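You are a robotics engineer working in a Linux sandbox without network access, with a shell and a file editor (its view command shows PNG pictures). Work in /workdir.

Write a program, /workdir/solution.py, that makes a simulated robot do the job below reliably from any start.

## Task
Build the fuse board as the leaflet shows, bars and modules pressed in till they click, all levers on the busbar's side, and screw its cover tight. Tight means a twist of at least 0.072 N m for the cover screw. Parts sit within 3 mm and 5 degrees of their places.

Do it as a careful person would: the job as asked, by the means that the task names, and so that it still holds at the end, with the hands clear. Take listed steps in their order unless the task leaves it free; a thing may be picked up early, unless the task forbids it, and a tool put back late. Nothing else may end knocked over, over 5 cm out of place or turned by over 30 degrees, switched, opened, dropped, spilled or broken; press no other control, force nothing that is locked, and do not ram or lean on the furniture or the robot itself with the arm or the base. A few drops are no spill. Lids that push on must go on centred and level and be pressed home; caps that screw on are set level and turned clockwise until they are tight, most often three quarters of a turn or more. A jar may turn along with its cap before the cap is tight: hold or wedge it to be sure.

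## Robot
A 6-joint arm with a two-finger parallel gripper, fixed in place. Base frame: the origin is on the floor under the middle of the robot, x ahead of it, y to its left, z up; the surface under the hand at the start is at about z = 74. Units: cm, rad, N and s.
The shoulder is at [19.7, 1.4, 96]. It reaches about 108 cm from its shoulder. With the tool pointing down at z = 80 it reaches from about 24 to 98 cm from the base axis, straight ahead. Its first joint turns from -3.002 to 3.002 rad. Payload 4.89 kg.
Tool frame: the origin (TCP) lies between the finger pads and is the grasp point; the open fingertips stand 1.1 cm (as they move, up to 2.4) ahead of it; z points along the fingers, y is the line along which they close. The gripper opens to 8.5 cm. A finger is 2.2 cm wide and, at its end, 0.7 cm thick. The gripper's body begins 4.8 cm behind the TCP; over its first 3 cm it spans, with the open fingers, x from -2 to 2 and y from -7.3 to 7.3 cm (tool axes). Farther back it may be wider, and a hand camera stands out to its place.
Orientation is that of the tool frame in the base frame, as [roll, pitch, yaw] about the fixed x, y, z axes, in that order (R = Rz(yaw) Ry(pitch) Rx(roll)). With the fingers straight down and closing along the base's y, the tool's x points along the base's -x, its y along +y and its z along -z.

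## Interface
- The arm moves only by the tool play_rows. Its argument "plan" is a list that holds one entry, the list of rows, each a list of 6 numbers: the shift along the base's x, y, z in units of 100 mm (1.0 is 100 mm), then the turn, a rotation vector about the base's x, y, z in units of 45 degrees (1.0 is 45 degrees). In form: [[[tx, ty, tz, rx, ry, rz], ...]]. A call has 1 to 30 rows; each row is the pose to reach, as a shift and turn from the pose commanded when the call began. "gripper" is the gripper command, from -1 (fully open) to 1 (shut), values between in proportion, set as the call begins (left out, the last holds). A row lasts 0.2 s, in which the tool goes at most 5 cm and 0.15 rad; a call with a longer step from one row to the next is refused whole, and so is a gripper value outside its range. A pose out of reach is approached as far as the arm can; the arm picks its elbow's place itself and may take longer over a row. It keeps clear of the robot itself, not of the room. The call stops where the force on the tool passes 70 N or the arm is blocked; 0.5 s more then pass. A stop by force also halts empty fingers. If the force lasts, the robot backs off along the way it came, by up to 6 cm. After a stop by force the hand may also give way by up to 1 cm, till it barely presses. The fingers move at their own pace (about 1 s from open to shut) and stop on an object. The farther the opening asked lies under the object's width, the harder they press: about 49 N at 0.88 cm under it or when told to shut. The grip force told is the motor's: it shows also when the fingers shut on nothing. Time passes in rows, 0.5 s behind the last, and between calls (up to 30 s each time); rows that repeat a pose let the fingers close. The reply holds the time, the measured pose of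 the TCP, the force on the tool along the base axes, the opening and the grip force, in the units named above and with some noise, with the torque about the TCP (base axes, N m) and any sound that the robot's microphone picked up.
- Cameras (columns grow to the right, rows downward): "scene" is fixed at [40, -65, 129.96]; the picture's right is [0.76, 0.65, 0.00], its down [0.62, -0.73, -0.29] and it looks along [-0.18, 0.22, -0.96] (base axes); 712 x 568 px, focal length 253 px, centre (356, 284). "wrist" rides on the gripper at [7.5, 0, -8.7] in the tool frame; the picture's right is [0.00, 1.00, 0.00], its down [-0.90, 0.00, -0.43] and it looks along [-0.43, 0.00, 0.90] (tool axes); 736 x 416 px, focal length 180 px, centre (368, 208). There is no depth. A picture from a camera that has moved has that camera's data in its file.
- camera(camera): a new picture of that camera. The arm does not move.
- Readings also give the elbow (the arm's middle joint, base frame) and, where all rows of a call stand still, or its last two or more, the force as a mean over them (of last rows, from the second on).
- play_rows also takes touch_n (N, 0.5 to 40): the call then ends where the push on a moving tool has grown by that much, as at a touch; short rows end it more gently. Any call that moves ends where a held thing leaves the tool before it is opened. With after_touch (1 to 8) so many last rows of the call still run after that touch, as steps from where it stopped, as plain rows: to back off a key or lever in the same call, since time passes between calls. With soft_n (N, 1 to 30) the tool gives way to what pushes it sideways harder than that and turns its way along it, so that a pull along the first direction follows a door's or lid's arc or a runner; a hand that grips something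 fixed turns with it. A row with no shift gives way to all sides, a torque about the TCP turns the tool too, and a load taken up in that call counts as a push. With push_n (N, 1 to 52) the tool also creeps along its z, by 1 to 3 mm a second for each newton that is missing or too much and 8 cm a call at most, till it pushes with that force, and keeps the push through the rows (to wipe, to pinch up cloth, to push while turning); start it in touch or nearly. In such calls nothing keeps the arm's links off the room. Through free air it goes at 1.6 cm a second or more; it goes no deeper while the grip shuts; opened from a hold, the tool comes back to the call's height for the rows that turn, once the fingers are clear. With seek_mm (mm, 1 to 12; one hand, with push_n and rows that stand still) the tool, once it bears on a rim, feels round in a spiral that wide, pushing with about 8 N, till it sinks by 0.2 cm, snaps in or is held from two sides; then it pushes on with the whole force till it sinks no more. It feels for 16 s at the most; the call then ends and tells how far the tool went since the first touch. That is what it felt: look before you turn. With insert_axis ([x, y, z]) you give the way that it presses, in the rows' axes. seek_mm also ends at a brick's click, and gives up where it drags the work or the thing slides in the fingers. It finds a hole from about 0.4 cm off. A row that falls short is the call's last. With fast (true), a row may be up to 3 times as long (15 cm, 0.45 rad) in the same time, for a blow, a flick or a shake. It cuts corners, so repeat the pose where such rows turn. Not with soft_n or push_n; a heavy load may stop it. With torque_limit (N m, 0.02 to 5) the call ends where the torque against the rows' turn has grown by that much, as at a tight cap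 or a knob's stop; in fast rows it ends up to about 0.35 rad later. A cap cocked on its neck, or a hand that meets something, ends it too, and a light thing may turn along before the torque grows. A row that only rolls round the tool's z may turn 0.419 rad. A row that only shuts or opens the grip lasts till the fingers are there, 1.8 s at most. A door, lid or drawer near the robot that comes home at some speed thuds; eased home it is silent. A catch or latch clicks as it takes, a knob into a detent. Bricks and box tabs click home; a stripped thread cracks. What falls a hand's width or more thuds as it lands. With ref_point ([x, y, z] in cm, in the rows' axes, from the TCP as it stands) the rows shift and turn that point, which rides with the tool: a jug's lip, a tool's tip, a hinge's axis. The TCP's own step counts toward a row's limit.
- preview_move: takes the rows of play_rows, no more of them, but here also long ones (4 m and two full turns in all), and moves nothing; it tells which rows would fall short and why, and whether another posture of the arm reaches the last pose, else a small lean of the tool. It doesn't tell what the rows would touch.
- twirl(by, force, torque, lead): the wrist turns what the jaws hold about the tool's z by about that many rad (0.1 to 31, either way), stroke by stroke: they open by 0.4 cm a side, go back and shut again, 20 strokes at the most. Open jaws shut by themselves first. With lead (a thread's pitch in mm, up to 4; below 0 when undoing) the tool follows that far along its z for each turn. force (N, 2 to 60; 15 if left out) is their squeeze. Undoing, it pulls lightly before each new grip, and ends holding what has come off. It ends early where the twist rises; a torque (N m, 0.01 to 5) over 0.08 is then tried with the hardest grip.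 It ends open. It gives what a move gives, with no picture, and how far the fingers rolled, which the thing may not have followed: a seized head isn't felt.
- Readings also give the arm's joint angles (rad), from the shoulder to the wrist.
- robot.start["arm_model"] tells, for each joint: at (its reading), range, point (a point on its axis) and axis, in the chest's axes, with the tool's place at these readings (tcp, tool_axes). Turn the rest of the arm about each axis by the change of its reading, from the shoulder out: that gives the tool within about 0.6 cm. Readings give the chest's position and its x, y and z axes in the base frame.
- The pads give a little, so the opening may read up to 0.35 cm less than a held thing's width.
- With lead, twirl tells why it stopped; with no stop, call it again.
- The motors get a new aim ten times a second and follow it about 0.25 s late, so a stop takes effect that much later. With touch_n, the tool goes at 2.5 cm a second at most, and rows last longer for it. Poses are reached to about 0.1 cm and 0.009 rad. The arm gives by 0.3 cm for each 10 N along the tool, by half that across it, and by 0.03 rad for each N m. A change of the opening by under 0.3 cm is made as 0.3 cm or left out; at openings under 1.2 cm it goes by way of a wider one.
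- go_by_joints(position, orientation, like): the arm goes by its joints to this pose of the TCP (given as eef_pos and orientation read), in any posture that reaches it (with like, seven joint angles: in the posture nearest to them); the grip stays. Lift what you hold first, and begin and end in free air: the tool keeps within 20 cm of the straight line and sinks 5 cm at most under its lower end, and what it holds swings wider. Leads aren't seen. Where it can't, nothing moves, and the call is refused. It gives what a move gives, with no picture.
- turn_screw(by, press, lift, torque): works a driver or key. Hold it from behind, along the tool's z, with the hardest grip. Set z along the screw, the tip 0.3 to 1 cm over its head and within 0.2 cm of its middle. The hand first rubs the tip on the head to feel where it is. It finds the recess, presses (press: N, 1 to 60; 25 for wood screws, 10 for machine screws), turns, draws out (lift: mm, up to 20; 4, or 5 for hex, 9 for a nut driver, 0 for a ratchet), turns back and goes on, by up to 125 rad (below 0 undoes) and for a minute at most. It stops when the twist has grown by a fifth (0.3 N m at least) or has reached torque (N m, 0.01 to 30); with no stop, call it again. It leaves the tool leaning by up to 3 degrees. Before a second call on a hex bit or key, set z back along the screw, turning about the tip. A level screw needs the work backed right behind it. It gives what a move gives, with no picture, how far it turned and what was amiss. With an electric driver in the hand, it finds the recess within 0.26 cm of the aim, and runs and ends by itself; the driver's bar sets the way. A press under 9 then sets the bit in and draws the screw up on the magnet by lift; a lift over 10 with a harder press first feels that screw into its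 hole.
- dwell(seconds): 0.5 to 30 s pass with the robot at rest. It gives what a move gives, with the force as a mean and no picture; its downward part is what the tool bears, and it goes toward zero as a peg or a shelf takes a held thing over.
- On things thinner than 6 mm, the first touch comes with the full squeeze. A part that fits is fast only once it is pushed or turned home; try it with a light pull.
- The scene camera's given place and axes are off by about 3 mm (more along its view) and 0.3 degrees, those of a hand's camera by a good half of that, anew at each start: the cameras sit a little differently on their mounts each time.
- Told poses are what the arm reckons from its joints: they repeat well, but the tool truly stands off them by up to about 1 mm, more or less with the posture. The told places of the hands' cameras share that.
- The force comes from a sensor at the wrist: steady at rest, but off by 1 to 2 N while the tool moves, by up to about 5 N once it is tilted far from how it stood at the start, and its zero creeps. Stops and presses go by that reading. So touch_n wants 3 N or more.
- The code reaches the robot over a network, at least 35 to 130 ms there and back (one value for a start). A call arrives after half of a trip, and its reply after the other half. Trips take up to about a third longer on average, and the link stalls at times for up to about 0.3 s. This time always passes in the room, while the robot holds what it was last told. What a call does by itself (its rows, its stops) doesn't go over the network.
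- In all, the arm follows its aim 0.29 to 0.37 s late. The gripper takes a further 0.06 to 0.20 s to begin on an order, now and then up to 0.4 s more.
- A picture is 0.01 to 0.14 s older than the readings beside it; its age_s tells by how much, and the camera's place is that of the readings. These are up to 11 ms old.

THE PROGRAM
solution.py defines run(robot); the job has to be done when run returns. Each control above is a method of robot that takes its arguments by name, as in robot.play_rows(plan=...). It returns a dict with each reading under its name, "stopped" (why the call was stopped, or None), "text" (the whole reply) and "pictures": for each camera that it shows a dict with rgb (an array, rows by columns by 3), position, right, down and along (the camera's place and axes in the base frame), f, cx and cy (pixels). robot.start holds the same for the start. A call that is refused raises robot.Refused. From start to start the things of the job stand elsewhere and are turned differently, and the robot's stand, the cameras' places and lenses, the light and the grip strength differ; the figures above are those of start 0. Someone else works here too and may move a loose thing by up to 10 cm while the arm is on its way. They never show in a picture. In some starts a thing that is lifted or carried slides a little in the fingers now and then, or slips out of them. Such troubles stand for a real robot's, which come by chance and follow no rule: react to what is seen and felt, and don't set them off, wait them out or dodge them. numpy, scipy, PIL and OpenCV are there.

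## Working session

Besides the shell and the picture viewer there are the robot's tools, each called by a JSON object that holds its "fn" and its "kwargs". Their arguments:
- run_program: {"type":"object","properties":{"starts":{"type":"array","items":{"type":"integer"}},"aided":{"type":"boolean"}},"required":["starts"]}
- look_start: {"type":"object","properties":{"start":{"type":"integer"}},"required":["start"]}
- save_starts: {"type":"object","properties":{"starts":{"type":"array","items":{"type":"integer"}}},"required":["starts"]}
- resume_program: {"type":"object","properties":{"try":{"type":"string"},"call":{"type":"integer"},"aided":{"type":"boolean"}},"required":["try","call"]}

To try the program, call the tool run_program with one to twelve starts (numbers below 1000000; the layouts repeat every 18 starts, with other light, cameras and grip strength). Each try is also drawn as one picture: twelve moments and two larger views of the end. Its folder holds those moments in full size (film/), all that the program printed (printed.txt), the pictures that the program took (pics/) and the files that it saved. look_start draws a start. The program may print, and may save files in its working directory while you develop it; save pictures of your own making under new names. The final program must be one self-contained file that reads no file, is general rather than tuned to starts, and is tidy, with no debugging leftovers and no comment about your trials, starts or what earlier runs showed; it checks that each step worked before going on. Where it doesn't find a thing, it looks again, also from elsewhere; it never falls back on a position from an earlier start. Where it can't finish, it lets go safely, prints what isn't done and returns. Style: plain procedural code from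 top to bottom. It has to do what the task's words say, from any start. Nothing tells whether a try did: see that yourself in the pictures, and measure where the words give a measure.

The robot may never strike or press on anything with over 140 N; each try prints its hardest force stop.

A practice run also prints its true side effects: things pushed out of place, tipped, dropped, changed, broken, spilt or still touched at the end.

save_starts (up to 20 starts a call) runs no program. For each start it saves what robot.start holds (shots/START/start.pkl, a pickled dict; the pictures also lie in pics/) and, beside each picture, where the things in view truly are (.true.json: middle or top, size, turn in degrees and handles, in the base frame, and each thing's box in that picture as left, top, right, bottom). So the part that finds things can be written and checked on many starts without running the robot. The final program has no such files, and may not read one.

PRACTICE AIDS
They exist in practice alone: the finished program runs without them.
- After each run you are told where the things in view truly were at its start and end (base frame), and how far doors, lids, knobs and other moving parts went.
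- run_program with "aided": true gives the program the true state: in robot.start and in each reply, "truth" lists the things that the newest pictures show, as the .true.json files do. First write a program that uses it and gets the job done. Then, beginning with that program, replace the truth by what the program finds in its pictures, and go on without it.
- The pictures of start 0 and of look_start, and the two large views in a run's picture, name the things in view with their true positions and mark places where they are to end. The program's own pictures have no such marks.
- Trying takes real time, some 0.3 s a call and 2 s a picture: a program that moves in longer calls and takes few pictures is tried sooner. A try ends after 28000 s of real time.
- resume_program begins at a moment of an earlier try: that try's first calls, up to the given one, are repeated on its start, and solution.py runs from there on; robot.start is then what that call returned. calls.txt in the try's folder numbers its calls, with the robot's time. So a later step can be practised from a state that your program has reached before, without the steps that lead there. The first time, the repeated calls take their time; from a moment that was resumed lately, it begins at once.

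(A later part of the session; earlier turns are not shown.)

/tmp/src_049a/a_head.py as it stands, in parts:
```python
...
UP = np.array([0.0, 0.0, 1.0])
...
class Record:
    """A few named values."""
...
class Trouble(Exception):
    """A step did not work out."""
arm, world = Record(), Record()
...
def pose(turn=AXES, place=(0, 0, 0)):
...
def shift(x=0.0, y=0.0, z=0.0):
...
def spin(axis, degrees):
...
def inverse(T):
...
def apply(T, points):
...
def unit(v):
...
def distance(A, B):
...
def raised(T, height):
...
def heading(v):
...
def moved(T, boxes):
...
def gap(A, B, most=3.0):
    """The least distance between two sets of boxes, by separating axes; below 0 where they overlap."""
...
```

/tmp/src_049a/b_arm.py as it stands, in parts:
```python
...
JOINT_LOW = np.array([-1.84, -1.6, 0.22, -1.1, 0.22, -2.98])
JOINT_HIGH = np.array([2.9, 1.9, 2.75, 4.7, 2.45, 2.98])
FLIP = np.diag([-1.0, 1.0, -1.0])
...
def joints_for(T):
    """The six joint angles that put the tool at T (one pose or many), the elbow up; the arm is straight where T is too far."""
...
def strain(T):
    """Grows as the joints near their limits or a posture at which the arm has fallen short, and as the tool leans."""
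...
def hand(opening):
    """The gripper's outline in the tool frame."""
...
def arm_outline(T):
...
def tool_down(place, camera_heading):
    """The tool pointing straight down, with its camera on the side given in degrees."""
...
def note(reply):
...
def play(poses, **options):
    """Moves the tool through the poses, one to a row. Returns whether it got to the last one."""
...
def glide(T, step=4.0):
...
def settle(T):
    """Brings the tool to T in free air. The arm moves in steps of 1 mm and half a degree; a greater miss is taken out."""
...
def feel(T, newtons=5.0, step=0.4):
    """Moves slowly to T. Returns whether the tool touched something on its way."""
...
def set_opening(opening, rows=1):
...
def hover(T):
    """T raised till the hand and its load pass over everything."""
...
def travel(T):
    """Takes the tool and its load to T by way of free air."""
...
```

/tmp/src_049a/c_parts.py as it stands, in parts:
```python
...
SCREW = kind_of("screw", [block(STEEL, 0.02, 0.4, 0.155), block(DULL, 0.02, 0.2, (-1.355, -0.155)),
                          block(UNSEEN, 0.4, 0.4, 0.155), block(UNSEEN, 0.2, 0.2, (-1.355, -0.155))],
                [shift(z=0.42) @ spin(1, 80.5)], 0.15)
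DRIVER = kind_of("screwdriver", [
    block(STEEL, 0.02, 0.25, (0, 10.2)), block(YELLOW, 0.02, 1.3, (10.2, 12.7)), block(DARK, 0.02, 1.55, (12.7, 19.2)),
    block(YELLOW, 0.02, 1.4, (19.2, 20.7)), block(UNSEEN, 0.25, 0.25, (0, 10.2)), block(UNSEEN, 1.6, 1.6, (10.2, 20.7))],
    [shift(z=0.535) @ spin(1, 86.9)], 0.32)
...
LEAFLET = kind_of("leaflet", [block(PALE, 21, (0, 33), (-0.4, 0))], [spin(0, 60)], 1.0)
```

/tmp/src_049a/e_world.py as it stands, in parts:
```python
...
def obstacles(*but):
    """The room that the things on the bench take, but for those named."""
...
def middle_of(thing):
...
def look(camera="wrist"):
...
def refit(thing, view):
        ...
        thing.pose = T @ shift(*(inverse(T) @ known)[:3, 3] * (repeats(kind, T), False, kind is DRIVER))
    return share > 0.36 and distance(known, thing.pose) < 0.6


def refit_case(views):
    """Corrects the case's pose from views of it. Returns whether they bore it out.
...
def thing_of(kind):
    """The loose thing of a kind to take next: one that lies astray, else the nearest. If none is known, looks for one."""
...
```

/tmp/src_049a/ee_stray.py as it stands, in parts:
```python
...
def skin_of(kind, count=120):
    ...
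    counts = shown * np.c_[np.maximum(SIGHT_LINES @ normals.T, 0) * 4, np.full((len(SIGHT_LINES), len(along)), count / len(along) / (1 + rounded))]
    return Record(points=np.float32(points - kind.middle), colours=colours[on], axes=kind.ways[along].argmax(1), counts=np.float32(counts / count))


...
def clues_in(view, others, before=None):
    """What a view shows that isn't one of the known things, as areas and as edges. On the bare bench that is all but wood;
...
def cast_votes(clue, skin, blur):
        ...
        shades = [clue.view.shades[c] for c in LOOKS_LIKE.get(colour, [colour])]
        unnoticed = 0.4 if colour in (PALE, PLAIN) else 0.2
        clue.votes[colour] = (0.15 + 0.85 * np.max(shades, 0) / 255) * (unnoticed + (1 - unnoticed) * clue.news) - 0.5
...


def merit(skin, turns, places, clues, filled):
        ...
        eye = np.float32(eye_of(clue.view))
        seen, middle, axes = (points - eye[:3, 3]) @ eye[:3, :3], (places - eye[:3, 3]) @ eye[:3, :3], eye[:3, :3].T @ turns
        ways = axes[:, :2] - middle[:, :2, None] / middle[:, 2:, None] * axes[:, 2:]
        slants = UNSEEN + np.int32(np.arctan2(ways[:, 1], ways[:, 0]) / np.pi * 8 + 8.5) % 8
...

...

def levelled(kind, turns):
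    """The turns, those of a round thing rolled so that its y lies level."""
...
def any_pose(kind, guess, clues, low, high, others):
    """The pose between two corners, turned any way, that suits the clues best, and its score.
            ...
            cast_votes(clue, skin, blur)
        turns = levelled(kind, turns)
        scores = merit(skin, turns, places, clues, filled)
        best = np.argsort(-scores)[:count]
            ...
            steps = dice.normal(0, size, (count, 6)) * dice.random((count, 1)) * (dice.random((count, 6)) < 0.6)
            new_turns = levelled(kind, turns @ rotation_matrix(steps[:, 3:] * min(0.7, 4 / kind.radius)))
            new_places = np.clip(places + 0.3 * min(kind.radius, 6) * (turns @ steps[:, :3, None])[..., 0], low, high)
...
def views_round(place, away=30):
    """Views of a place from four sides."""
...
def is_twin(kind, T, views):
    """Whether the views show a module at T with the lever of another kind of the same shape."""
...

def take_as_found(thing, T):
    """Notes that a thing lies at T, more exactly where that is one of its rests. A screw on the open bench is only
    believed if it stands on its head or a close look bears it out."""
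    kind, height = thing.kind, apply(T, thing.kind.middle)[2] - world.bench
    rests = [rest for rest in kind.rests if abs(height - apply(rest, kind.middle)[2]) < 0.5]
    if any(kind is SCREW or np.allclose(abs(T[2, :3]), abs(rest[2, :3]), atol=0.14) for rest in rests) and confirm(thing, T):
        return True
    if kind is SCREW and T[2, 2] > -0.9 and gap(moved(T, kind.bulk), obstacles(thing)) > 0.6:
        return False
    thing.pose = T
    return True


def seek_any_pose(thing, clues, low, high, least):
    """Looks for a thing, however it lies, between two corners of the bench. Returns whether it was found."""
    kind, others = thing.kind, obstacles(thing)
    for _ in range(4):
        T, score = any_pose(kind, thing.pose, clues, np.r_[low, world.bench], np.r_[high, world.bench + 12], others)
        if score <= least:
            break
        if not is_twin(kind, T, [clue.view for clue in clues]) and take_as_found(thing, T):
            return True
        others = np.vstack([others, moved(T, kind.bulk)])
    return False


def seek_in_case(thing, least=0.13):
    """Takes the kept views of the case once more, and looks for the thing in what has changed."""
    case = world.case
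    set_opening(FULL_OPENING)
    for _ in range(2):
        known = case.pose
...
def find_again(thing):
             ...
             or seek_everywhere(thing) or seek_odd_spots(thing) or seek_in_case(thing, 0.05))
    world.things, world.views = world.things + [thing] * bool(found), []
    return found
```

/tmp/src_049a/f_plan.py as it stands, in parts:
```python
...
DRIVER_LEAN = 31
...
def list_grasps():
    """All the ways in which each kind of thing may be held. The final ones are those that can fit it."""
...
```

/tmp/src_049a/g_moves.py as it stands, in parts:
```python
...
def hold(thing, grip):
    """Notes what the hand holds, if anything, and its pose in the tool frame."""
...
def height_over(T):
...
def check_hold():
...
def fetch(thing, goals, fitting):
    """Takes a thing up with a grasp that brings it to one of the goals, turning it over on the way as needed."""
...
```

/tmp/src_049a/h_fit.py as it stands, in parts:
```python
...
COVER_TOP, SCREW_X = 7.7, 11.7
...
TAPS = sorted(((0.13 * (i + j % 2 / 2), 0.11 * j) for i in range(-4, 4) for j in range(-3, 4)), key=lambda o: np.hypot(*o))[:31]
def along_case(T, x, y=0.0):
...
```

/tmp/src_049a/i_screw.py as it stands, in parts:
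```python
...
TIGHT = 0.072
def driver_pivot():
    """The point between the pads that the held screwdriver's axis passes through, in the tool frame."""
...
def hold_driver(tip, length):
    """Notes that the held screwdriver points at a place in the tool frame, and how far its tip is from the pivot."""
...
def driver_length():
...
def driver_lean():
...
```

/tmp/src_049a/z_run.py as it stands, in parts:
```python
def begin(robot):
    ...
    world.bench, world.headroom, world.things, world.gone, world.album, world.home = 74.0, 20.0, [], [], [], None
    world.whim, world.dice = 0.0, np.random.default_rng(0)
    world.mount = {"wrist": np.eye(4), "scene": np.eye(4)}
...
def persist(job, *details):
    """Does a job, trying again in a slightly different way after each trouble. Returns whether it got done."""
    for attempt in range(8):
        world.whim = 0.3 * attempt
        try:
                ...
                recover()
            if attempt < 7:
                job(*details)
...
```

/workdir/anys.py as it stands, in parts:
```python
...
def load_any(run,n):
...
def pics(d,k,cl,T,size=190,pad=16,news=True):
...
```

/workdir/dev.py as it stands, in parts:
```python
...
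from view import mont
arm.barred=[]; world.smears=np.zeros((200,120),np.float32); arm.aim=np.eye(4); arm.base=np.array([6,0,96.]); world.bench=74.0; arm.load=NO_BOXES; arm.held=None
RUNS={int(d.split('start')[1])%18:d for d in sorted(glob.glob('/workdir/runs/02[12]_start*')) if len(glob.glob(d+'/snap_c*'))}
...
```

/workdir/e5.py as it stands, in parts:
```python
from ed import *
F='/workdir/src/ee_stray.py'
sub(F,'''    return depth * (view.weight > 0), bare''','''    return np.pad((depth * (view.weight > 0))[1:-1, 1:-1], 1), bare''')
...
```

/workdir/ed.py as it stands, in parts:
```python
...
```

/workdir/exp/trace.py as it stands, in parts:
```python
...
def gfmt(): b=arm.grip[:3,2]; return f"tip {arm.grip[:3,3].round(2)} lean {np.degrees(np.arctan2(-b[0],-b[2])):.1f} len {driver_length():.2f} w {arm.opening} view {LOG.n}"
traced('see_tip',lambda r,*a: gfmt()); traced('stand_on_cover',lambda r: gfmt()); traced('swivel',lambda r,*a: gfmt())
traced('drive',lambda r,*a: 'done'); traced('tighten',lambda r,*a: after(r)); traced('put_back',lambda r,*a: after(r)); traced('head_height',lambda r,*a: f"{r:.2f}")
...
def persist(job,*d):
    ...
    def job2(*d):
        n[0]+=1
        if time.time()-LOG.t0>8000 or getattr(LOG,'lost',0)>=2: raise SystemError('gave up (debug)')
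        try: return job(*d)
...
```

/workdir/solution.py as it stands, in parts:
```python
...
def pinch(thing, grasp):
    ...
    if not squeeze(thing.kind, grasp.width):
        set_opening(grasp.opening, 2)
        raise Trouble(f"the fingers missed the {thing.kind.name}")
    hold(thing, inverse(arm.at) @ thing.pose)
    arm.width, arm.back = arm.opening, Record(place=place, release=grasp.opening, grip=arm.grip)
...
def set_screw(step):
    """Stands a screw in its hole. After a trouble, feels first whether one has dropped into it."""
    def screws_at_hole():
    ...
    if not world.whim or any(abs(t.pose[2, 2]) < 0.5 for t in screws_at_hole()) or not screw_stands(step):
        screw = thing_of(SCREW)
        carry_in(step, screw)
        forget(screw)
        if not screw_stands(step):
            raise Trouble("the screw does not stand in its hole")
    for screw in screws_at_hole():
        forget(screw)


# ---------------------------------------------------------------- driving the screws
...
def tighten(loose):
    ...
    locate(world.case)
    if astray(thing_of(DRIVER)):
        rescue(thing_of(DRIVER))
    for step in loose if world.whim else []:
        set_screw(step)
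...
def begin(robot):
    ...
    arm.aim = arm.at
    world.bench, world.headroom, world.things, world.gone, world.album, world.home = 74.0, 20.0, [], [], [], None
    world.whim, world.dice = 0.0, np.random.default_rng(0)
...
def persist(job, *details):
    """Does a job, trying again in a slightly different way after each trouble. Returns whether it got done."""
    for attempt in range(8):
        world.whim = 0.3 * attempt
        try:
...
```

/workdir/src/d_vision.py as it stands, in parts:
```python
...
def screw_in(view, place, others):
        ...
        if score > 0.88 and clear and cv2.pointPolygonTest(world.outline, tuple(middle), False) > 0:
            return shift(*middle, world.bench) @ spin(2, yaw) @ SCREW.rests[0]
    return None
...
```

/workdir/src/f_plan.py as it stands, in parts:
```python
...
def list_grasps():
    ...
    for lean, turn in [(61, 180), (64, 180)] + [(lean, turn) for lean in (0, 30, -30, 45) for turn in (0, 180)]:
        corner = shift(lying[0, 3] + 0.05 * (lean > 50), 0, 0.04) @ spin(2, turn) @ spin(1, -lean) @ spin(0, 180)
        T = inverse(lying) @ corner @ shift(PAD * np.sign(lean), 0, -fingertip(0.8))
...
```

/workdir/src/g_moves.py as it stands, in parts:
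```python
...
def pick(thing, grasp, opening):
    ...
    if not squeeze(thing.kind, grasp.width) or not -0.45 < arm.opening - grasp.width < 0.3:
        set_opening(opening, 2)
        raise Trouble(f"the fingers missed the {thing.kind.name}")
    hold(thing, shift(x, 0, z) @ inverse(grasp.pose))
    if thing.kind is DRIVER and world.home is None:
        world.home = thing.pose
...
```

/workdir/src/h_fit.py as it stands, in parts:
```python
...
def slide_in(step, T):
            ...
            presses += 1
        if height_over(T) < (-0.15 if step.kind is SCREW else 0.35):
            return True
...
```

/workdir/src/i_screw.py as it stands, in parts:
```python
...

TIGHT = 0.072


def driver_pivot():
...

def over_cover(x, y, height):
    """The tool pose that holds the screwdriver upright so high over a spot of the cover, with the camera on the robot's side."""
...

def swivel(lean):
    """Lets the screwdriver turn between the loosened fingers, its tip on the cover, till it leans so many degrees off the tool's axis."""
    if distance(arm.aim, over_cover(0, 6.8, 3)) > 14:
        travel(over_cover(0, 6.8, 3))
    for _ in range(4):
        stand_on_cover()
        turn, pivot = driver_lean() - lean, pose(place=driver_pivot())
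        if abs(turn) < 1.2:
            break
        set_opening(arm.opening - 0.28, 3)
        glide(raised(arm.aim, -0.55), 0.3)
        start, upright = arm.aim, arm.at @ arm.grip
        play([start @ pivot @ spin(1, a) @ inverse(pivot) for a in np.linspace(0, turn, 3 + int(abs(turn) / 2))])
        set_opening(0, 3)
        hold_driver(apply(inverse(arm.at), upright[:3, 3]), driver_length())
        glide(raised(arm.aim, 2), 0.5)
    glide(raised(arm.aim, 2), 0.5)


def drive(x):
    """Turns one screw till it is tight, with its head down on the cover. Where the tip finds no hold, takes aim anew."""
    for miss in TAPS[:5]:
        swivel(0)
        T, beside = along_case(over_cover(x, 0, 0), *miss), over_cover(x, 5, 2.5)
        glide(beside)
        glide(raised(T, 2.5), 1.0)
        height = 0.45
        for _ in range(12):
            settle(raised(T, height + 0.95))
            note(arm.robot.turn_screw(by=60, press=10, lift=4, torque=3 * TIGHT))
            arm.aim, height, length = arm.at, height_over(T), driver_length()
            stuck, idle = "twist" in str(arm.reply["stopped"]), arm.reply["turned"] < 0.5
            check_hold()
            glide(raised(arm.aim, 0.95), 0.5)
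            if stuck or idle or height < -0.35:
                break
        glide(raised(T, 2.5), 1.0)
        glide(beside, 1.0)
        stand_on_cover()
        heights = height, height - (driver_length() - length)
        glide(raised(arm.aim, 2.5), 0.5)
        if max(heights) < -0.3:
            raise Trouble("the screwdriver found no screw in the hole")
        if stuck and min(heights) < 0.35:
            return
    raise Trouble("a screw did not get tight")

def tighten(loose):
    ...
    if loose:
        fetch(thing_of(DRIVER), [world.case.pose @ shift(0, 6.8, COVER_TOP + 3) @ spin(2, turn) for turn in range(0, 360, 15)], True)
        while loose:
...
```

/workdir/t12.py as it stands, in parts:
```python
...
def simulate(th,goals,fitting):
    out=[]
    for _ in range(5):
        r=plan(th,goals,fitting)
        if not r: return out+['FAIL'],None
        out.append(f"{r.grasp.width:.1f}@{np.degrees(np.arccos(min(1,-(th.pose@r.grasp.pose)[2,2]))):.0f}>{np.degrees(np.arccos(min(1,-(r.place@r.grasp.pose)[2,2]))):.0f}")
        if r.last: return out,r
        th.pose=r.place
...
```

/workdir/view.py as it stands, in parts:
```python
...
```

```bash
cd /workdir; cat > e6.py <<'E'
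from ed import *
put_def('i','see_tip','')
put_def('i','over_cover','''
def over_cover(x, y, height, side=0):
    """The tool pose that holds the screwdriver upright so high over a spot of the cover, the camera on a side counted from the robot's."""
    tip = apply(world.case.pose, (x, y, COVER_TOP + height))
    turn = tool_down(tip, heading(arm.base - tip) + side)[:3, :3]
    turn = Rotation.align_vectors(UP, turn @ arm.grip[:3, 2])[0].as_matrix() @ turn
    return pose(turn, tip - turn @ arm.grip[:3, 3])
''')
put_def('i','stand_on_cover','''
def stand_on_cover(T):
    """Lowers the screwdriver through the tool pose T till its tip meets the cover, and corrects its length."""
    settle(raised(T, 2.2))
    if not feel(raised(T, -2.2), 3, 0.1):
        raise Trouble("the screwdriver did not meet the cover")
    check_hold()


def find_tip():
    """Touches the plain half of the cover with the screwdriver tilted three ways, which tells where its tip is."""
    T, rows = over_cover(0, 6.8, 0, SIDEWAYS), []
    tip = pose(place=apply(T, arm.grip[:3, 3]))
    for side in heading(arm.base - tip[:3, 3]) + np.array([0, 120, -120]):
        stand_on_cover(tip @ spin(2, side) @ spin(1, 15) @ spin(2, -side) @ inverse(tip) @ T)
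        rows.append(arm.at[2])
        glide(raised(arm.aim, 2.2), 0.5)
    tip = np.linalg.solve(np.array(rows)[:, :3], tip[2, 3] - np.array(rows)[:, 3])
    hold_driver(tip, np.linalg.norm(tip - driver_pivot()))
''')
sub('i','TIGHT = 0.072\n','TIGHT = 0.072\nSIDEWAYS = 90\n')
E
python e6.py; cat > t94.py <<'E'
from dev import *
list_grasps()
for side in (90,-90):
  out=[]
  for dr in sorted(glob.glob('runs/04[158]_*')+glob.glob('runs/046_*')):
    st=sorted(glob.glob(dr+'/state_*'))
    if not st: continue
    w=LW(st[0]); arm.base=w['base']; others=obstacles(*[t for t in world.things if t.kind is not LEAFLET]); res=[]; worst=9; g=99
    for lean in (31,0):
        b=spin(1,-lean)[:3,2]; arm.width=3.3; arm.held=Record(kind=DRIVER); arm.grip=np.eye(4)
        hold_driver(driver_pivot()+16.7*np.array([np.sin(np.radians(lean)),0,np.cos(np.radians(lean))]),16.7)
        T=over_cover(0,6.8,0,side); tip=pose(place=apply(T,arm.grip[:3,3]))
        for s in heading(arm.base-tip[:3,3])+np.array([0,120,-120]):
            for h in (-1,3):
                S=raised(tip@spin(2,s)@spin(1,15)@spin(2,-s)@inverse(tip)@T,h); q=joints_for(S)
                m=np.minimum(q-JOINT_LOW,JOINT_HIGH-q)
                if m.min()<worst: worst=m.min(); j=m.argmin()
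                g=min(g,gap(np.vstack([moved(S,hand(3.3)),arm_outline(S)]),others,30))
    out.append(f"{int(dr.split('start')[1])%18}:{worst:.2f}q{j+1}/{g:.0f}/{(heading(arm.base-world.case.pose[:3,3])+90-heading(world.case.pose[:3,0])+180)%360-180:.0f}")
  print(side,' '.join(sorted(dict((o.split(':')[0],o) for o in out).values())))
E
python t94.py
```

```text
90 0:0.48q3/23/104 10:-0.22q3/16/2 11:0.45q3/18/14 12:0.61q3/25/180 13:0.59q3/14/-57 14:0.65q5/18/106 15:0.65q5/19/11 16:0.58q1/29/-169 17:0.54q1/15/-12 1:0.64q1/23/91 2:0.30q3/12/9 3:-0.22q3/21/11 4:0.20q3/16/11 5:0.47q3/19/-4 6:-0.03q3/12/5 7:0.65q5/16/19 8:0.35q3/11/7 9:-0.22q3/13/10
-90 0:0.13q5/22/104 10:-0.22q3/17/2 11:0.13q5/20/14 12:0.13q5/27/180 13:0.13q5/21/-57 14:0.13q5/20/106 15:0.13q5/21/11 16:0.14q5/28/-169 17:0.13q5/17/-12 1:0.13q5/24/91 2:0.13q5/13/9 3:-0.22q3/22/11 4:0.13q5/18/11 5:0.13q5/17/-4 6:0.13q5/12/5 7:0.13q5/17/19 8:0.13q5/12/7 9:0.06q3/15/10
```

```bash
cd /workdir; cat > e6.py <<'E'
from ed import *
sub('i','TIGHT = 0.072\nSIDEWAYS = 90\n','TIGHT = 0.072\nSTANDS = [shift(0, y, COVER_TOP) @ spin(2, turn) for y in (6.8, -6.8) for turn in (0, 180)]\n')
put_def('i','over_cover','''
def over_cover(x, y):
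    """The tool pose that stands the screwdriver upright on a spot of the cover, with the camera on the robot's side."""
    tip = apply(world.case.pose, (x, y, COVER_TOP))
    turn = tool_down(tip, heading(arm.base - tip))[:3, :3]
    turn = Rotation.align_vectors(UP, turn @ arm.grip[:3, 2])[0].as_matrix() @ turn
    return pose(turn, tip - turn @ arm.grip[:3, 3])


def tilts_at(stand):
    """Three poses of the screwdriver with its tip on a spot of the cover, tilted to the robot and to either side."""
    P = world.case.pose @ stand
    sides = heading(arm.base - P[:3, 3]) - heading(P[:3, 0]) + np.array([100, 0, -100])
    return np.array([P @ spin(2, side) @ spin(1, 15) @ spin(2, -side) for side in sides])
''')
put_def('i','stand_on_cover','''
def stand_on_cover(T):
    """Lowers the screwdriver towards the tool pose T till its tip meets the cover."""
    settle(raised(T, 2.7))
    if not feel(raised(T, -2.5), 3, 0.1):
        raise Trouble("the screwdriver did not meet the cover")
    check_hold()
''')
put_def('i','find_tip','''
def find_tip(stand):
    """Touches the cover with the screwdriver tilted three ways, which tells where its tip is."""
    rows = []
    for P in tilts_at(stand):
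        stand_on_cover(P @ inverse(arm.grip))
        rows.append(arm.at[2] - (0, 0, 0, P[2, 3]))
        glide(raised(arm.aim, 2.5), 0.5)
    tip = np.linalg.solve(np.array(rows)[:, :3], -np.array(rows)[:, 3])
    hold_driver(tip, np.linalg.norm(tip - driver_pivot()))
''')
put_def('i','swivel','''
def swivel(lean):
    """Lets the screwdriver turn between the loosened fingers, its tip on the cover, till it leans so many degrees off the tool's axis.
    If it has slid out, it is pushed back as well."""
    stand = min(STANDS, key=lambda S: strain(np.vstack([raised(P, 3) @ np.array([arm.back.grasp, FLIP_4]) for P in tilts_at(S)])).sum())
    travel(hover(world.case.pose @ stand @ inverse(arm.grip)))
    if not refit_case([look()]):
        raise Trouble("the case is no longer where it was seen")
    glide(hover(world.case.pose @ stand @ inverse(arm.grip)))
    for _ in range(4):
        find_tip(stand)
        turn, slid, pivot = driver_lean() - lean, max(0, driver_length() - 16.8), pose(place=driver_pivot())
        if abs(turn) < 1.2 and slid < 0.2:
            break
        stand_on_cover(world.case.pose @ stand @ inverse(arm.grip))
        tip = apply(arm.at, arm.grip[:3, 3])
        set_opening(arm.opening - 0.28, 3)
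        glide(raised(arm.aim, -0.55 - slid), 0.3)
        start = arm.aim
        play([start @ pivot @ spin(1, a) @ inverse(pivot) for a in np.linspace(0, turn, 3 + int(abs(turn) / 2))])
        set_opening(0, 3)
        hold_driver(apply(inverse(arm.at), tip), driver_length() - slid - 0.25)
        glide(raised(arm.aim, 2.5), 0.5)
''')
put_def('i','drive','''
def drive(x):
    """Turns one screw till it is tight, with its head down on the cover. Where the tip finds no hold, takes aim anew."""
    for miss in TAPS[:5]:
        swivel(0)
        T, height = along_case(over_cover(x, 0), *miss), 0.45
        travel(raised(T, 2.7))
        for _ in range(12):
            settle(raised(T, height + 0.95))
            note(arm.robot.turn_screw(by=60, press=10, lift=4, torque=3 * TIGHT))
            arm.aim, height = arm.at, height_over(T)
            stuck, idle = "twist" in str(arm.reply["stopped"]), arm.reply["turned"] < 0.5
            check_hold()
            glide(raised(arm.aim, 0.95), 0.5)
            if stuck or idle or height < -0.35:
                break
        glide(raised(T, 2.7), 1.0)
        stand_on_cover(over_cover(x, 4.5))
        heights = height, height - height_over(T)
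        hold_driver(arm.grip[:3, 3], driver_length() + height_over(T))
        glide(raised(arm.aim, 2.5), 0.5)
        if max(heights) < -0.3:
            raise Trouble("the screwdriver found no screw in the hole")
        if stuck and min(heights) < 0.35:
            return
    raise Trouble("a screw did not get tight")
''')
sub('i','fetch(thing_of(DRIVER), [world.case.pose @ shift(0, 6.8, COVER_TOP + 3) @ spin(2, turn) for turn in range(0, 360, 15)], True)','fetch(thing_of(DRIVER), [raised(world.case.pose @ stand, 3) for stand in STANDS], True)')
E
python e6.py; python - <<'E'
from dev import *
list_grasps()
for g in DRIVER.grasps:
    if g.final: print(g.pose.round(2))
E
```

```text
[[-0.86  0.    0.52 -0.88]
 [ 0.    1.   -0.    0.  ]
 [-0.52  0.   -0.86 17.96]
 [ 0.    0.    0.    1.  ]]
```

```bash
cd /workdir; cat > e6.py <<'E'
from ed import *
put_def('i','hold_driver','''
def hold_driver(tip):
    """Notes that the held screwdriver's tip is at a place in the tool frame."""
    back = unit(driver_pivot() - tip)
    x = unit(np.cross(arm.grip[:3, 1], back))
    hold(arm.held, pose(np.column_stack([x, np.cross(back, x), back]), tip))
''')
sub('i','''    tip = np.linalg.solve(np.array(rows)[:, :3], -np.array(rows)[:, 3])
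    hold_driver(tip, np.linalg.norm(tip - driver_pivot()))''','''    hold_driver(np.linalg.solve(np.array(rows)[:, :3], -np.array(rows)[:, 3]))''')
sub('i','hold_driver(apply(inverse(arm.at), tip), driver_length() - slid - 0.25)','hold_driver(apply(inverse(arm.at), tip))')
sub('i','hold_driver(arm.grip[:3, 3], driver_length() + height_over(T))','hold_driver(apply(arm.grip, -height_over(T) * UP))')
sub('i','''    stand = min(STANDS, key=lambda S: strain(np.vstack([raised(P, 3) @ np.array([arm.back.grasp, FLIP_4]) for P in tilts_at(S)])).sum())
''','''    grasps = [shift(z=21) @ spin(1, -angle) @ pose(FLIP) for angle in (0, DRIVER_LEAN)]
    stand = min(STANDS, key=lambda S: strain(tilts_at(S)[:, None] @ grasps).sum())
''')
# screw grasp
sub('f','corner = shift(lying[0, 3] + 0.05 * (lean > 50), 0, 0.04)','corner = shift(lying[0, 3], 0, 0.04)')
sub('d','return shift(*middle, world.bench) @ spin(2, yaw) @ SCREW.rests[0]','return shift(*middle, world.bench) @ spin(2, yaw) @ shift(-world.screw_shift) @ SCREW.rests[0]')
sub('g','''        set_opening(opening, 2)
        raise Trouble(f"the fingers missed the {thing.kind.name}")
    hold(thing, shift(x''','''        set_opening(opening, 2)
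        world.screw_shift = min(world.screw_shift + 0.07 * grasp.grope, 0.22)
        raise Trouble(f"the fingers missed the {thing.kind.name}")
    hold(thing, shift(x''')
sub('z','world.whim, world.dice = 0.0, np.random.default_rng(0)','world.whim, world.dice, world.screw_shift = 0.0, np.random.default_rng(0), 0.08')
sub('h','if height_over(T) < (-0.15 if step.kind is SCREW else 0.35):','if height_over(T) < (-0.18 if step.kind is SCREW else 0.35):')
sub('z','''    for attempt in range(8):
        world.whim = 0.3 * attempt''','''    for attempt in range(ATTEMPTS + 1):
        world.whim = min(0.3 * attempt, 2)''')
sub('z','if attempt < 7:','if attempt < ATTEMPTS:')
# refit limit at the middle
sub('/workdir/src/e_world.py','return share > 0.36 and distance(known, thing.pose) < 0.6','return share > 0.36 and np.linalg.norm(middle_of(thing) - apply(known, kind.middle)) < 0.6')
E
python e6.py; head -8 src/z_run.py; sed -i 's/^arm.barred=\[\];/world.screw_shift=0.08; arm.barred=[];/' dev.py; cat > t94.py <<'E'
from dev import *
list_grasps(); out=[]
for dr in sorted(glob.glob('runs/04[158]_*')+glob.glob('runs/046_*')):
    st=sorted(glob.glob(dr+'/state_*'))
    if not st: continue
    w=LW(st[0]); arm.base=w['base']; others=obstacles(*[t for t in world.things if t.kind is not LEAFLET]); res=[]; worst=9; g=99
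    grasps = [shift(z=21) @ spin(1, -angle) @ pose(FLIP) for angle in (0, DRIVER_LEAN)]
    k = min(range(4), key=lambda k: strain(tilts_at(STANDS[k])[:, None] @ grasps).sum())
    for lean in (31,0):
        arm.width=3.3; arm.held=Record(kind=DRIVER); arm.grip=np.eye(4)
        hold_driver(driver_pivot()+17*np.array([np.sin(np.radians(lean)),0,np.cos(np.radians(lean))]))
        for Q in [*tilts_at(STANDS[k]),world.case.pose@STANDS[k]]:
            for h in (-1,4.3):
                S=raised(Q@inverse(arm.grip),h); q=joints_for(S)
                m=np.minimum(q-JOINT_LOW,JOINT_HIGH-q)
                if m.min()<worst: worst=m.min(); j=m.argmin()
                g=min(g,gap(np.vstack([moved(S,hand(3.3)),arm_outline(S)]),others,30))
    m=min(joints_for(raised(over_cover(x,y),4.3))[2] for x in (-11.7,11.7) for y in (0,4.5))
    out.append(f"{int(dr.split('start')[1])%18}:{k} {worst:.2f}q{j+1}/{g:.0f} drive q3 {m:.2f}")
print('\n'.join(sorted(dict((o.split(':')[0],o) for o in out).values())))
E
python t94.py
```

```text
def begin(robot):
    arm.robot, arm.heard, arm.barred = robot, "", []
    hold(None, None)
    list_grasps()
    arm.base = np.array(robot.start["chest position"]) + 6 * np.array(robot.start["chest axes"][0])
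    note(robot.start)
0:3 0.49q5/24 drive q3 0.00
10:3 0.59q1/30 drive q3 0.69
11:3 0.62q5/30 drive q3 0.99
12:0 0.62q5/27 drive q3 0.78
13:2 0.39q5/22 drive q3 0.72
14:3 0.46q5/23 drive q3 0.75
15:1 0.62q5/21 drive q3 1.22
16:2 0.59q1/20 drive q3 1.31
17:1 0.52q1/16 drive q3 1.19
1:3 0.48q3/28 drive q3 0.96
2:3 0.62q5/26 drive q3 0.93
3:3 0.62q5/30 drive q3 0.37
4:3 0.62q5/30 drive q3 0.86
5:3 0.42q1/30 drive q3 1.08
6:3 0.52q1/26 drive q3 0.83
7:1 0.62q5/19 drive q3 1.17
8:3 0.58q1/25 drive q3 0.98
9:3 0.62q5/28 drive q3 0.75
```

```bash
cd /workdir; sed -i '0,/^def begin/s//ATTEMPTS = 10\n\n\ndef begin/' src/z_run.py; sed -i '1,3{/^$/d}' src/z_run.py; sed -i '1i\\n\n# ---------------------------------------------------------------- the whole job\n' src/z_run.py; head -9 src/z_run.py; cat > t95.py <<'E'
from dev import *
for dr in sorted(glob.glob('runs/04[158]_*')+glob.glob('runs/046_*')):
    st=sorted(glob.glob(dr+'/state_*')); n=int(dr.split('start')[1])
    if not st or n%18 not in (0,3): continue
    w=LW(st[-1]); arm.base=w['base']; arm.width=3.3; arm.held=Record(kind=DRIVER); arm.grip=np.eye(4)
    hold_driver(driver_pivot()+16.8*UP)
    print(n,world.case.pose[:3,3].round(1),[(x,y,[round(float(joints_for(raised(over_cover(x,y),h))[2]),2) for h in (0,2.7,4.3)]) for x in (-11.7,11.7) for y in (0,4.5)])
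E
python t95.py
```

```text
# ---------------------------------------------------------------- the whole job

ATTEMPTS = 10


def begin(robot):
    arm.robot, arm.heard, arm.barred = robot, "", []
72 [ 63.2 -48.3  74. ] [(-11.7, 0, [0.37, 0.2, 0.0]), (-11.7, 4.5, [0.46, 0.34, 0.23]), (11.7, 0, [1.52, 1.47, 1.44]), (11.7, 4.5, [1.56, 1.51, 1.48])]
75 [ 68.4 -45.2  74. ] [(-11.7, 0, [0.85, 0.78, 0.74]), (-11.7, 4.5, [0.56, 0.46, 0.39]), (11.7, 0, [1.06, 1.01, 0.97]), (11.7, 4.5, [0.84, 0.77, 0.73])]
108 [ 63.1 -48.6  74. ] [(-11.7, 0, [0.35, 0.16, 0.0]), (-11.7, 4.5, [0.44, 0.31, 0.19]), (11.7, 0, [1.52, 1.47, 1.44]), (11.7, 4.5, [1.55, 1.5, 1.47])]
111 [ 68.4 -45.3  74. ] [(-11.7, 0, [0.84, 0.78, 0.73]), (-11.7, 4.5, [0.55, 0.45, 0.38]), (11.7, 0, [1.07, 1.01, 0.97]), (11.7, 4.5, [0.84, 0.77, 0.73])]
129 [ 67.3 -46.   74. ] [(-11.7, 0, [0.91, 0.84, 0.8]), (-11.7, 4.5, [0.64, 0.55, 0.49]), (11.7, 0, [1.05, 1.0, 0.96]), (11.7, 4.5, [0.82, 0.76, 0.71])]
126 [ 62.5 -48.8  74. ] [(-11.7, 0, [0.39, 0.23, 0.0]), (-11.7, 4.5, [0.48, 0.36, 0.26]), (11.7, 0, [1.53, 1.48, 1.45]), (11.7, 4.5, [1.56, 1.51, 1.48])]
147 [ 68.6 -45.2  74. ] [(-11.7, 0, [0.84, 0.77, 0.73]), (-11.7, 4.5, [0.55, 0.45, 0.37]), (11.7, 0, [1.06, 1.01, 0.97]), (11.7, 4.5, [0.84, 0.77, 0.73])]
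```

```bash
cd /workdir; cat > e6.py <<'E'
from ed import *
put_def('i','drive','''
def drive(x):
    """Turns one screw till it is tight, with its head down on the cover. Where the tip finds no hold, takes aim anew."""
    for miss in TAPS[:5]:
        swivel(0)
        T, height = along_case(over_cover(x, 0), *miss), 0.45
        aside, way = over_cover(x / 2, 6), [raised(over_cover(x, 6), 2.5), raised(T, 2.5)]
        travel(raised(aside, 2.5))
        for corner in way:
            glide(corner, 1.0)
        for _ in range(12):
            settle(raised(T, height + 0.95))
            note(arm.robot.turn_screw(by=60, press=10, lift=4, torque=3 * TIGHT))
            arm.aim, height = arm.at, height_over(T)
            stuck, idle = "twist" in str(arm.reply["stopped"]), arm.reply["turned"] < 0.5
            check_hold()
            glide(raised(arm.aim, 0.95), 0.5)
            if stuck or idle or height < -0.35:
                break
        for corner in way[::-1]:
            glide(corner, 1.0)
        stand_on_cover(aside)
        heights = height, height - height_over(aside)
        hold_driver(apply(arm.grip, -height_over(aside) * UP))
        glide(raised(arm.aim, 2.5), 0.5)
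        if max(heights) < -0.3:
            raise Trouble("the screwdriver found no screw in the hole")
        if stuck and min(heights) < 0.35:
            return
    raise Trouble("a screw did not get tight")
''')
f='/workdir/src/ee_stray.py'
put_def(f,'levelled','''
def rolled(kind, turns, sights=-UP):
    """The turns, those of a round thing rolled about its axis so that its y lies across the lines of sight."""
    if kind not in (SCREW, DRIVER):
        return turns
    y = np.cross(turns[..., 2], sights + 1e-4).astype(turns.dtype)
    y /= np.linalg.norm(y, axis=-1, keepdims=True)
    return np.stack([np.cross(y, turns[..., 2]), y, turns[..., 2]], -1)
''')
sub(f,'turns = levelled(kind, turns)\n','turns = rolled(kind, turns)\n')
sub(f,'new_turns = levelled(kind,','new_turns = rolled(kind,')
sub(f,'return Record(points=np.float32(points - kind.middle),','return Record(kind=kind, points=np.float32(points - kind.middle),')
sub(f,'''        seen, middle, axes = (points - eye[:3, 3]) @ eye[:3, :3], (places - eye[:3, 3]) @ eye[:3, :3], eye[:3, :3].T @ turns
''','''        turns = rolled(skin.kind, turns, places - eye[:3, 3])
        middle, axes = (places - eye[:3, 3]) @ eye[:3, :3], eye[:3, :3].T @ turns
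        seen = skin.points @ axes.transpose(0, 2, 1) + middle[:, None]
''')
E
python e6.py; cat > t96.py <<'E'
from anys import *
ims=[]
for a in sys.argv[1:]:
    run,n=a.split(':'); d,k,cl=load_any(run+'*',int(n)); t0=time.time()
    T,s=any_pose(k,d['guess'],cl,d['low'],d['high'],d['others'])
    print(a,k.name,f"old {d['score']:.2f} new {s:.2f}",apply(inverse(world.case.pose),apply(T,k.middle)).round(1),round(np.degrees(np.arccos(T[2,2]))),d['truth'] and ((apply(T,k.middle)-d['truth']['centre']).round(1),d['truth']['tilt']),round(time.time()-t0))
    ims+=pics(d,k,cl,T,130,news=True)
mont(ims,8)
E
python t96.py 048_start128:2 048_start128:3 048_start128:4 048_start128:1 045_start110:1 046_start120:7
```

```text
048_start128:2 screwdriver old 0.07 new 0.09 [-17.6  -8.8   6.3] 53 None 4
048_start128:3 screwdriver old 0.08 new 0.04 [ -9.3 -13.2   8.5] 107 None 4
048_start128:4 screwdriver old 0.22 new 0.09 [16.2 31.3  8.2] 38 None 2
048_start128:1 screw old 0.21 new 0.10 [-11.3  -0.4   8.3] 115 None 3
045_start110:1 screw old 0.17 new 0.08 [-11.1  -0.5   8.4] 148 None 3
046_start120:7 screw old 0.11 new 0.02 [  1.4 -23.3  11.2] 88 None 3
```

View /workdir/v/o.png

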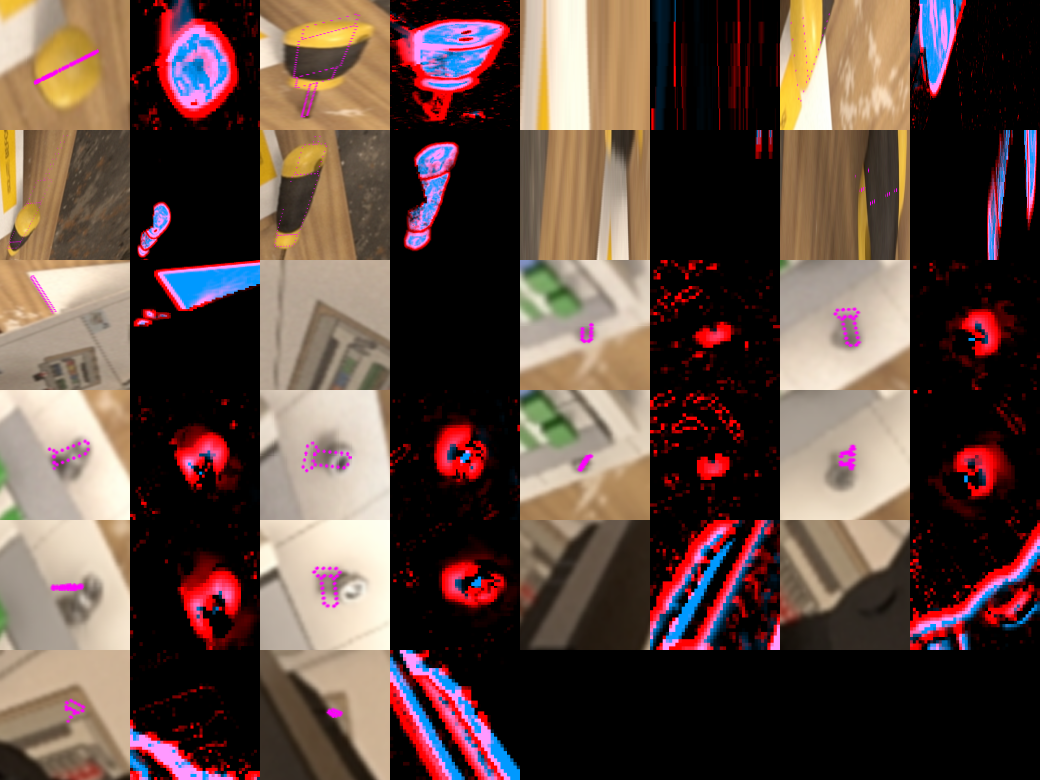

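```bash
cd /workdir; cat > e6.py <<'E'
from ed import *
f='/workdir/src/ee_stray.py'
sub(f,'unnoticed = 0.4 if colour in (PALE, PLAIN) else 0.2','unnoticed = 0.4 if colour in (PALE, PLAIN) else 0.8 if skin.kind is DRIVER else 0.2')
put_def(f,'take_as_found','''
def take_as_found(thing, T):
    """Notes that a thing lies at T, more exactly where that is one of its rests. It is not believed where the fingers have twice
    found nothing, nor is a screw on the open bench, unless it stands on its head or a close look bears it out."""
    kind, place = thing.kind, apply(T, thing.kind.middle)
    rests = [rest for rest in kind.rests if abs(place[2] - world.bench - apply(rest, kind.middle)[2]) < 0.5]
    if any(kind is SCREW or np.allclose(abs(T[2, :3]), abs(rest[2, :3]), atol=0.14) for rest in rests) and confirm(thing, T):
        return True
    if kind is SCREW and T[2, 2] > -0.9 and gap(moved(T, kind.bulk), obstacles(thing)) > 0.6:
        return False
    if sum(np.linalg.norm(place - miss) < 0.5 * kind.radius for miss in world.misses) > 1:
        return False
    thing.pose = T
    return True
''')
put_def(f,'seek_any_pose','''
def seek_any_pose(thing, clues, low, high, least):
    """Looks for a thing, however it lies, between two corners of the bench. Returns whether it was found.
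    The screwdriver is too long to show whole in most views, so its likeliest spot is looked at anew."""
    kind, others = thing.kind, obstacles(thing)
    for _ in range(4):
        T, score = any_pose(kind, thing.pose, clues, np.r_[low, world.bench], np.r_[high, world.bench + 12], others)
        if kind is DRIVER and score > 0.03:
            place = apply(T, kind.middle)
            closer = [clues_in(view, obstacles(thing)) for view in views_round(place, 32)] or clues
            T, score = any_pose(kind, T, closer, np.r_[place[:2] - 8, world.bench], np.r_[place[:2] + 8, world.bench + 12], others)
        if score <= least:
            break
        if not is_twin(kind, T, [clue.view for clue in clues]) and take_as_found(thing, T):
            return True
        others = np.vstack([others, moved(T, kind.bulk)])
    return False
''')
sub(f,'''    world.things, world.views = world.things + [thing] * bool(found), []
''','''    world.things, world.views, world.misses = world.things + [thing] * bool(found), [], world.misses * bool(found)
''')
sub('g','''        set_opening(grasp.opening, 2)
        raise Trouble(f"the fingers missed the {thing.kind.name}")''','''        set_opening(grasp.opening, 2)
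        world.misses, world.gone = world.misses + [middle_of(thing)], world.gone + [thing]
        raise Trouble(f"the fingers missed the {thing.kind.name}")''')
sub('z','world.things, world.gone, world.album, world.home = 74.0, 20.0, [], [], [], None','world.things, world.gone, world.album, world.home = 74.0, 20.0, [], [], [], None')
sub('z','''Returns whether it got done."""
''','''Returns whether it got done."""
    world.misses = []
''')
sub('i','''    if astray(thing_of(DRIVER)):
        rescue(thing_of(DRIVER))
''','''    for _ in range(5):
        if astray(driver := thing_of(DRIVER)):
            rescue(driver)
            locate(driver)
''')
sub('h','''        screw = thing_of(SCREW)
        carry_in(step, screw)
        forget(screw)
''','''        screw = thing_of(SCREW)
        try:
            carry_in(step, screw)
        except Trouble:
            if arm.held is not screw or still_held() or distance(arm.at @ arm.grip, world.case.pose @ step.site) > 0.7:
                raise
            let_go(1.4)
        forget(screw)
''')
sub('h','''    """Stands a screw in its hole. After a trouble, feels first whether one has dropped into it."""''','''    """Stands a screw in its hole, which may take it out of the fingers. After a trouble, feels first whether one has dropped in."""''')
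E
python e6.py; sed -i "s/traced('see_tip',lambda r,\*a: gfmt()); traced('stand_on_cover',lambda r: gfmt());/traced('find_tip',lambda r,*a: gfmt());/" exp/trace.py; sed -i 's/^world.screw_shift=0.08;/world.misses=[]; world.screw_shift=0.08;/' dev.py
cat > exp/drv.py <<'E'


def drop_driver(k):
    rng = np.random.default_rng(k + int(abs(world.case.pose[0, 3]) * 100))
    locate(world.case)
    fetch(thing_of(DRIVER), [raised(world.case.pose @ stand, 3) for stand in STANDS], True)
    x, y, h = rng.choice([-1, 1]) * rng.uniform(3, 12), rng.uniform(-7, 8), rng.uniform(2.7, 4.3)
    travel(raised(over_cover(x * 0.7, y), h))
    log('DROP', round(x * .7, 1), round(y, 1), round(h, 1))
    set_opening(6, 4); play([arm.aim] * 10)
    recover()
    if not any(t.kind is DRIVER for t in world.things): raise SystemError('driver lost')


def clear_driver():
    locate(world.case)
    for _ in range(5):
        if astray(driver := thing_of(DRIVER)):
            rescue(driver)
            locate(driver)
    if astray(driver): raise Trouble('still astray')
    log('CLEARED')


def run(robot):
    begin(robot)
    jobs = [(survey,)]
    for step in STEPS[-3:]:
        jobs += [(picture_case,), (set_screw if step.kind is SCREW else install, step)]
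    jobs += [(picture_case,), (tighten, STEPS[-2:]), (put_back,)]
    for k in range(3):
        jobs += [(picture_case,), (drop_driver, k), (clear_driver,)]
    jobs += [(put_back,)]
    while jobs and persist(*jobs[0]):
        print('did', jobs[0][0].__name__) if jobs[0][0] in (tighten, clear_driver) else 0
        del jobs[0]
    print('left', len(jobs))
E
sed -i 's/time.time()-LOG.t0>8000/time.time()-LOG.t0>getattr(LOG,"limit",8000)/' exp/trace.py; echo "LOG.limit = 3600" >> exp/drv.py; ./build.sh exp/trace.py exp/drv.py; python -c "import solution"; python -m pyflakes solution.py 2>&1 | head
```

```text
python3.13: No module named pyflakes
```

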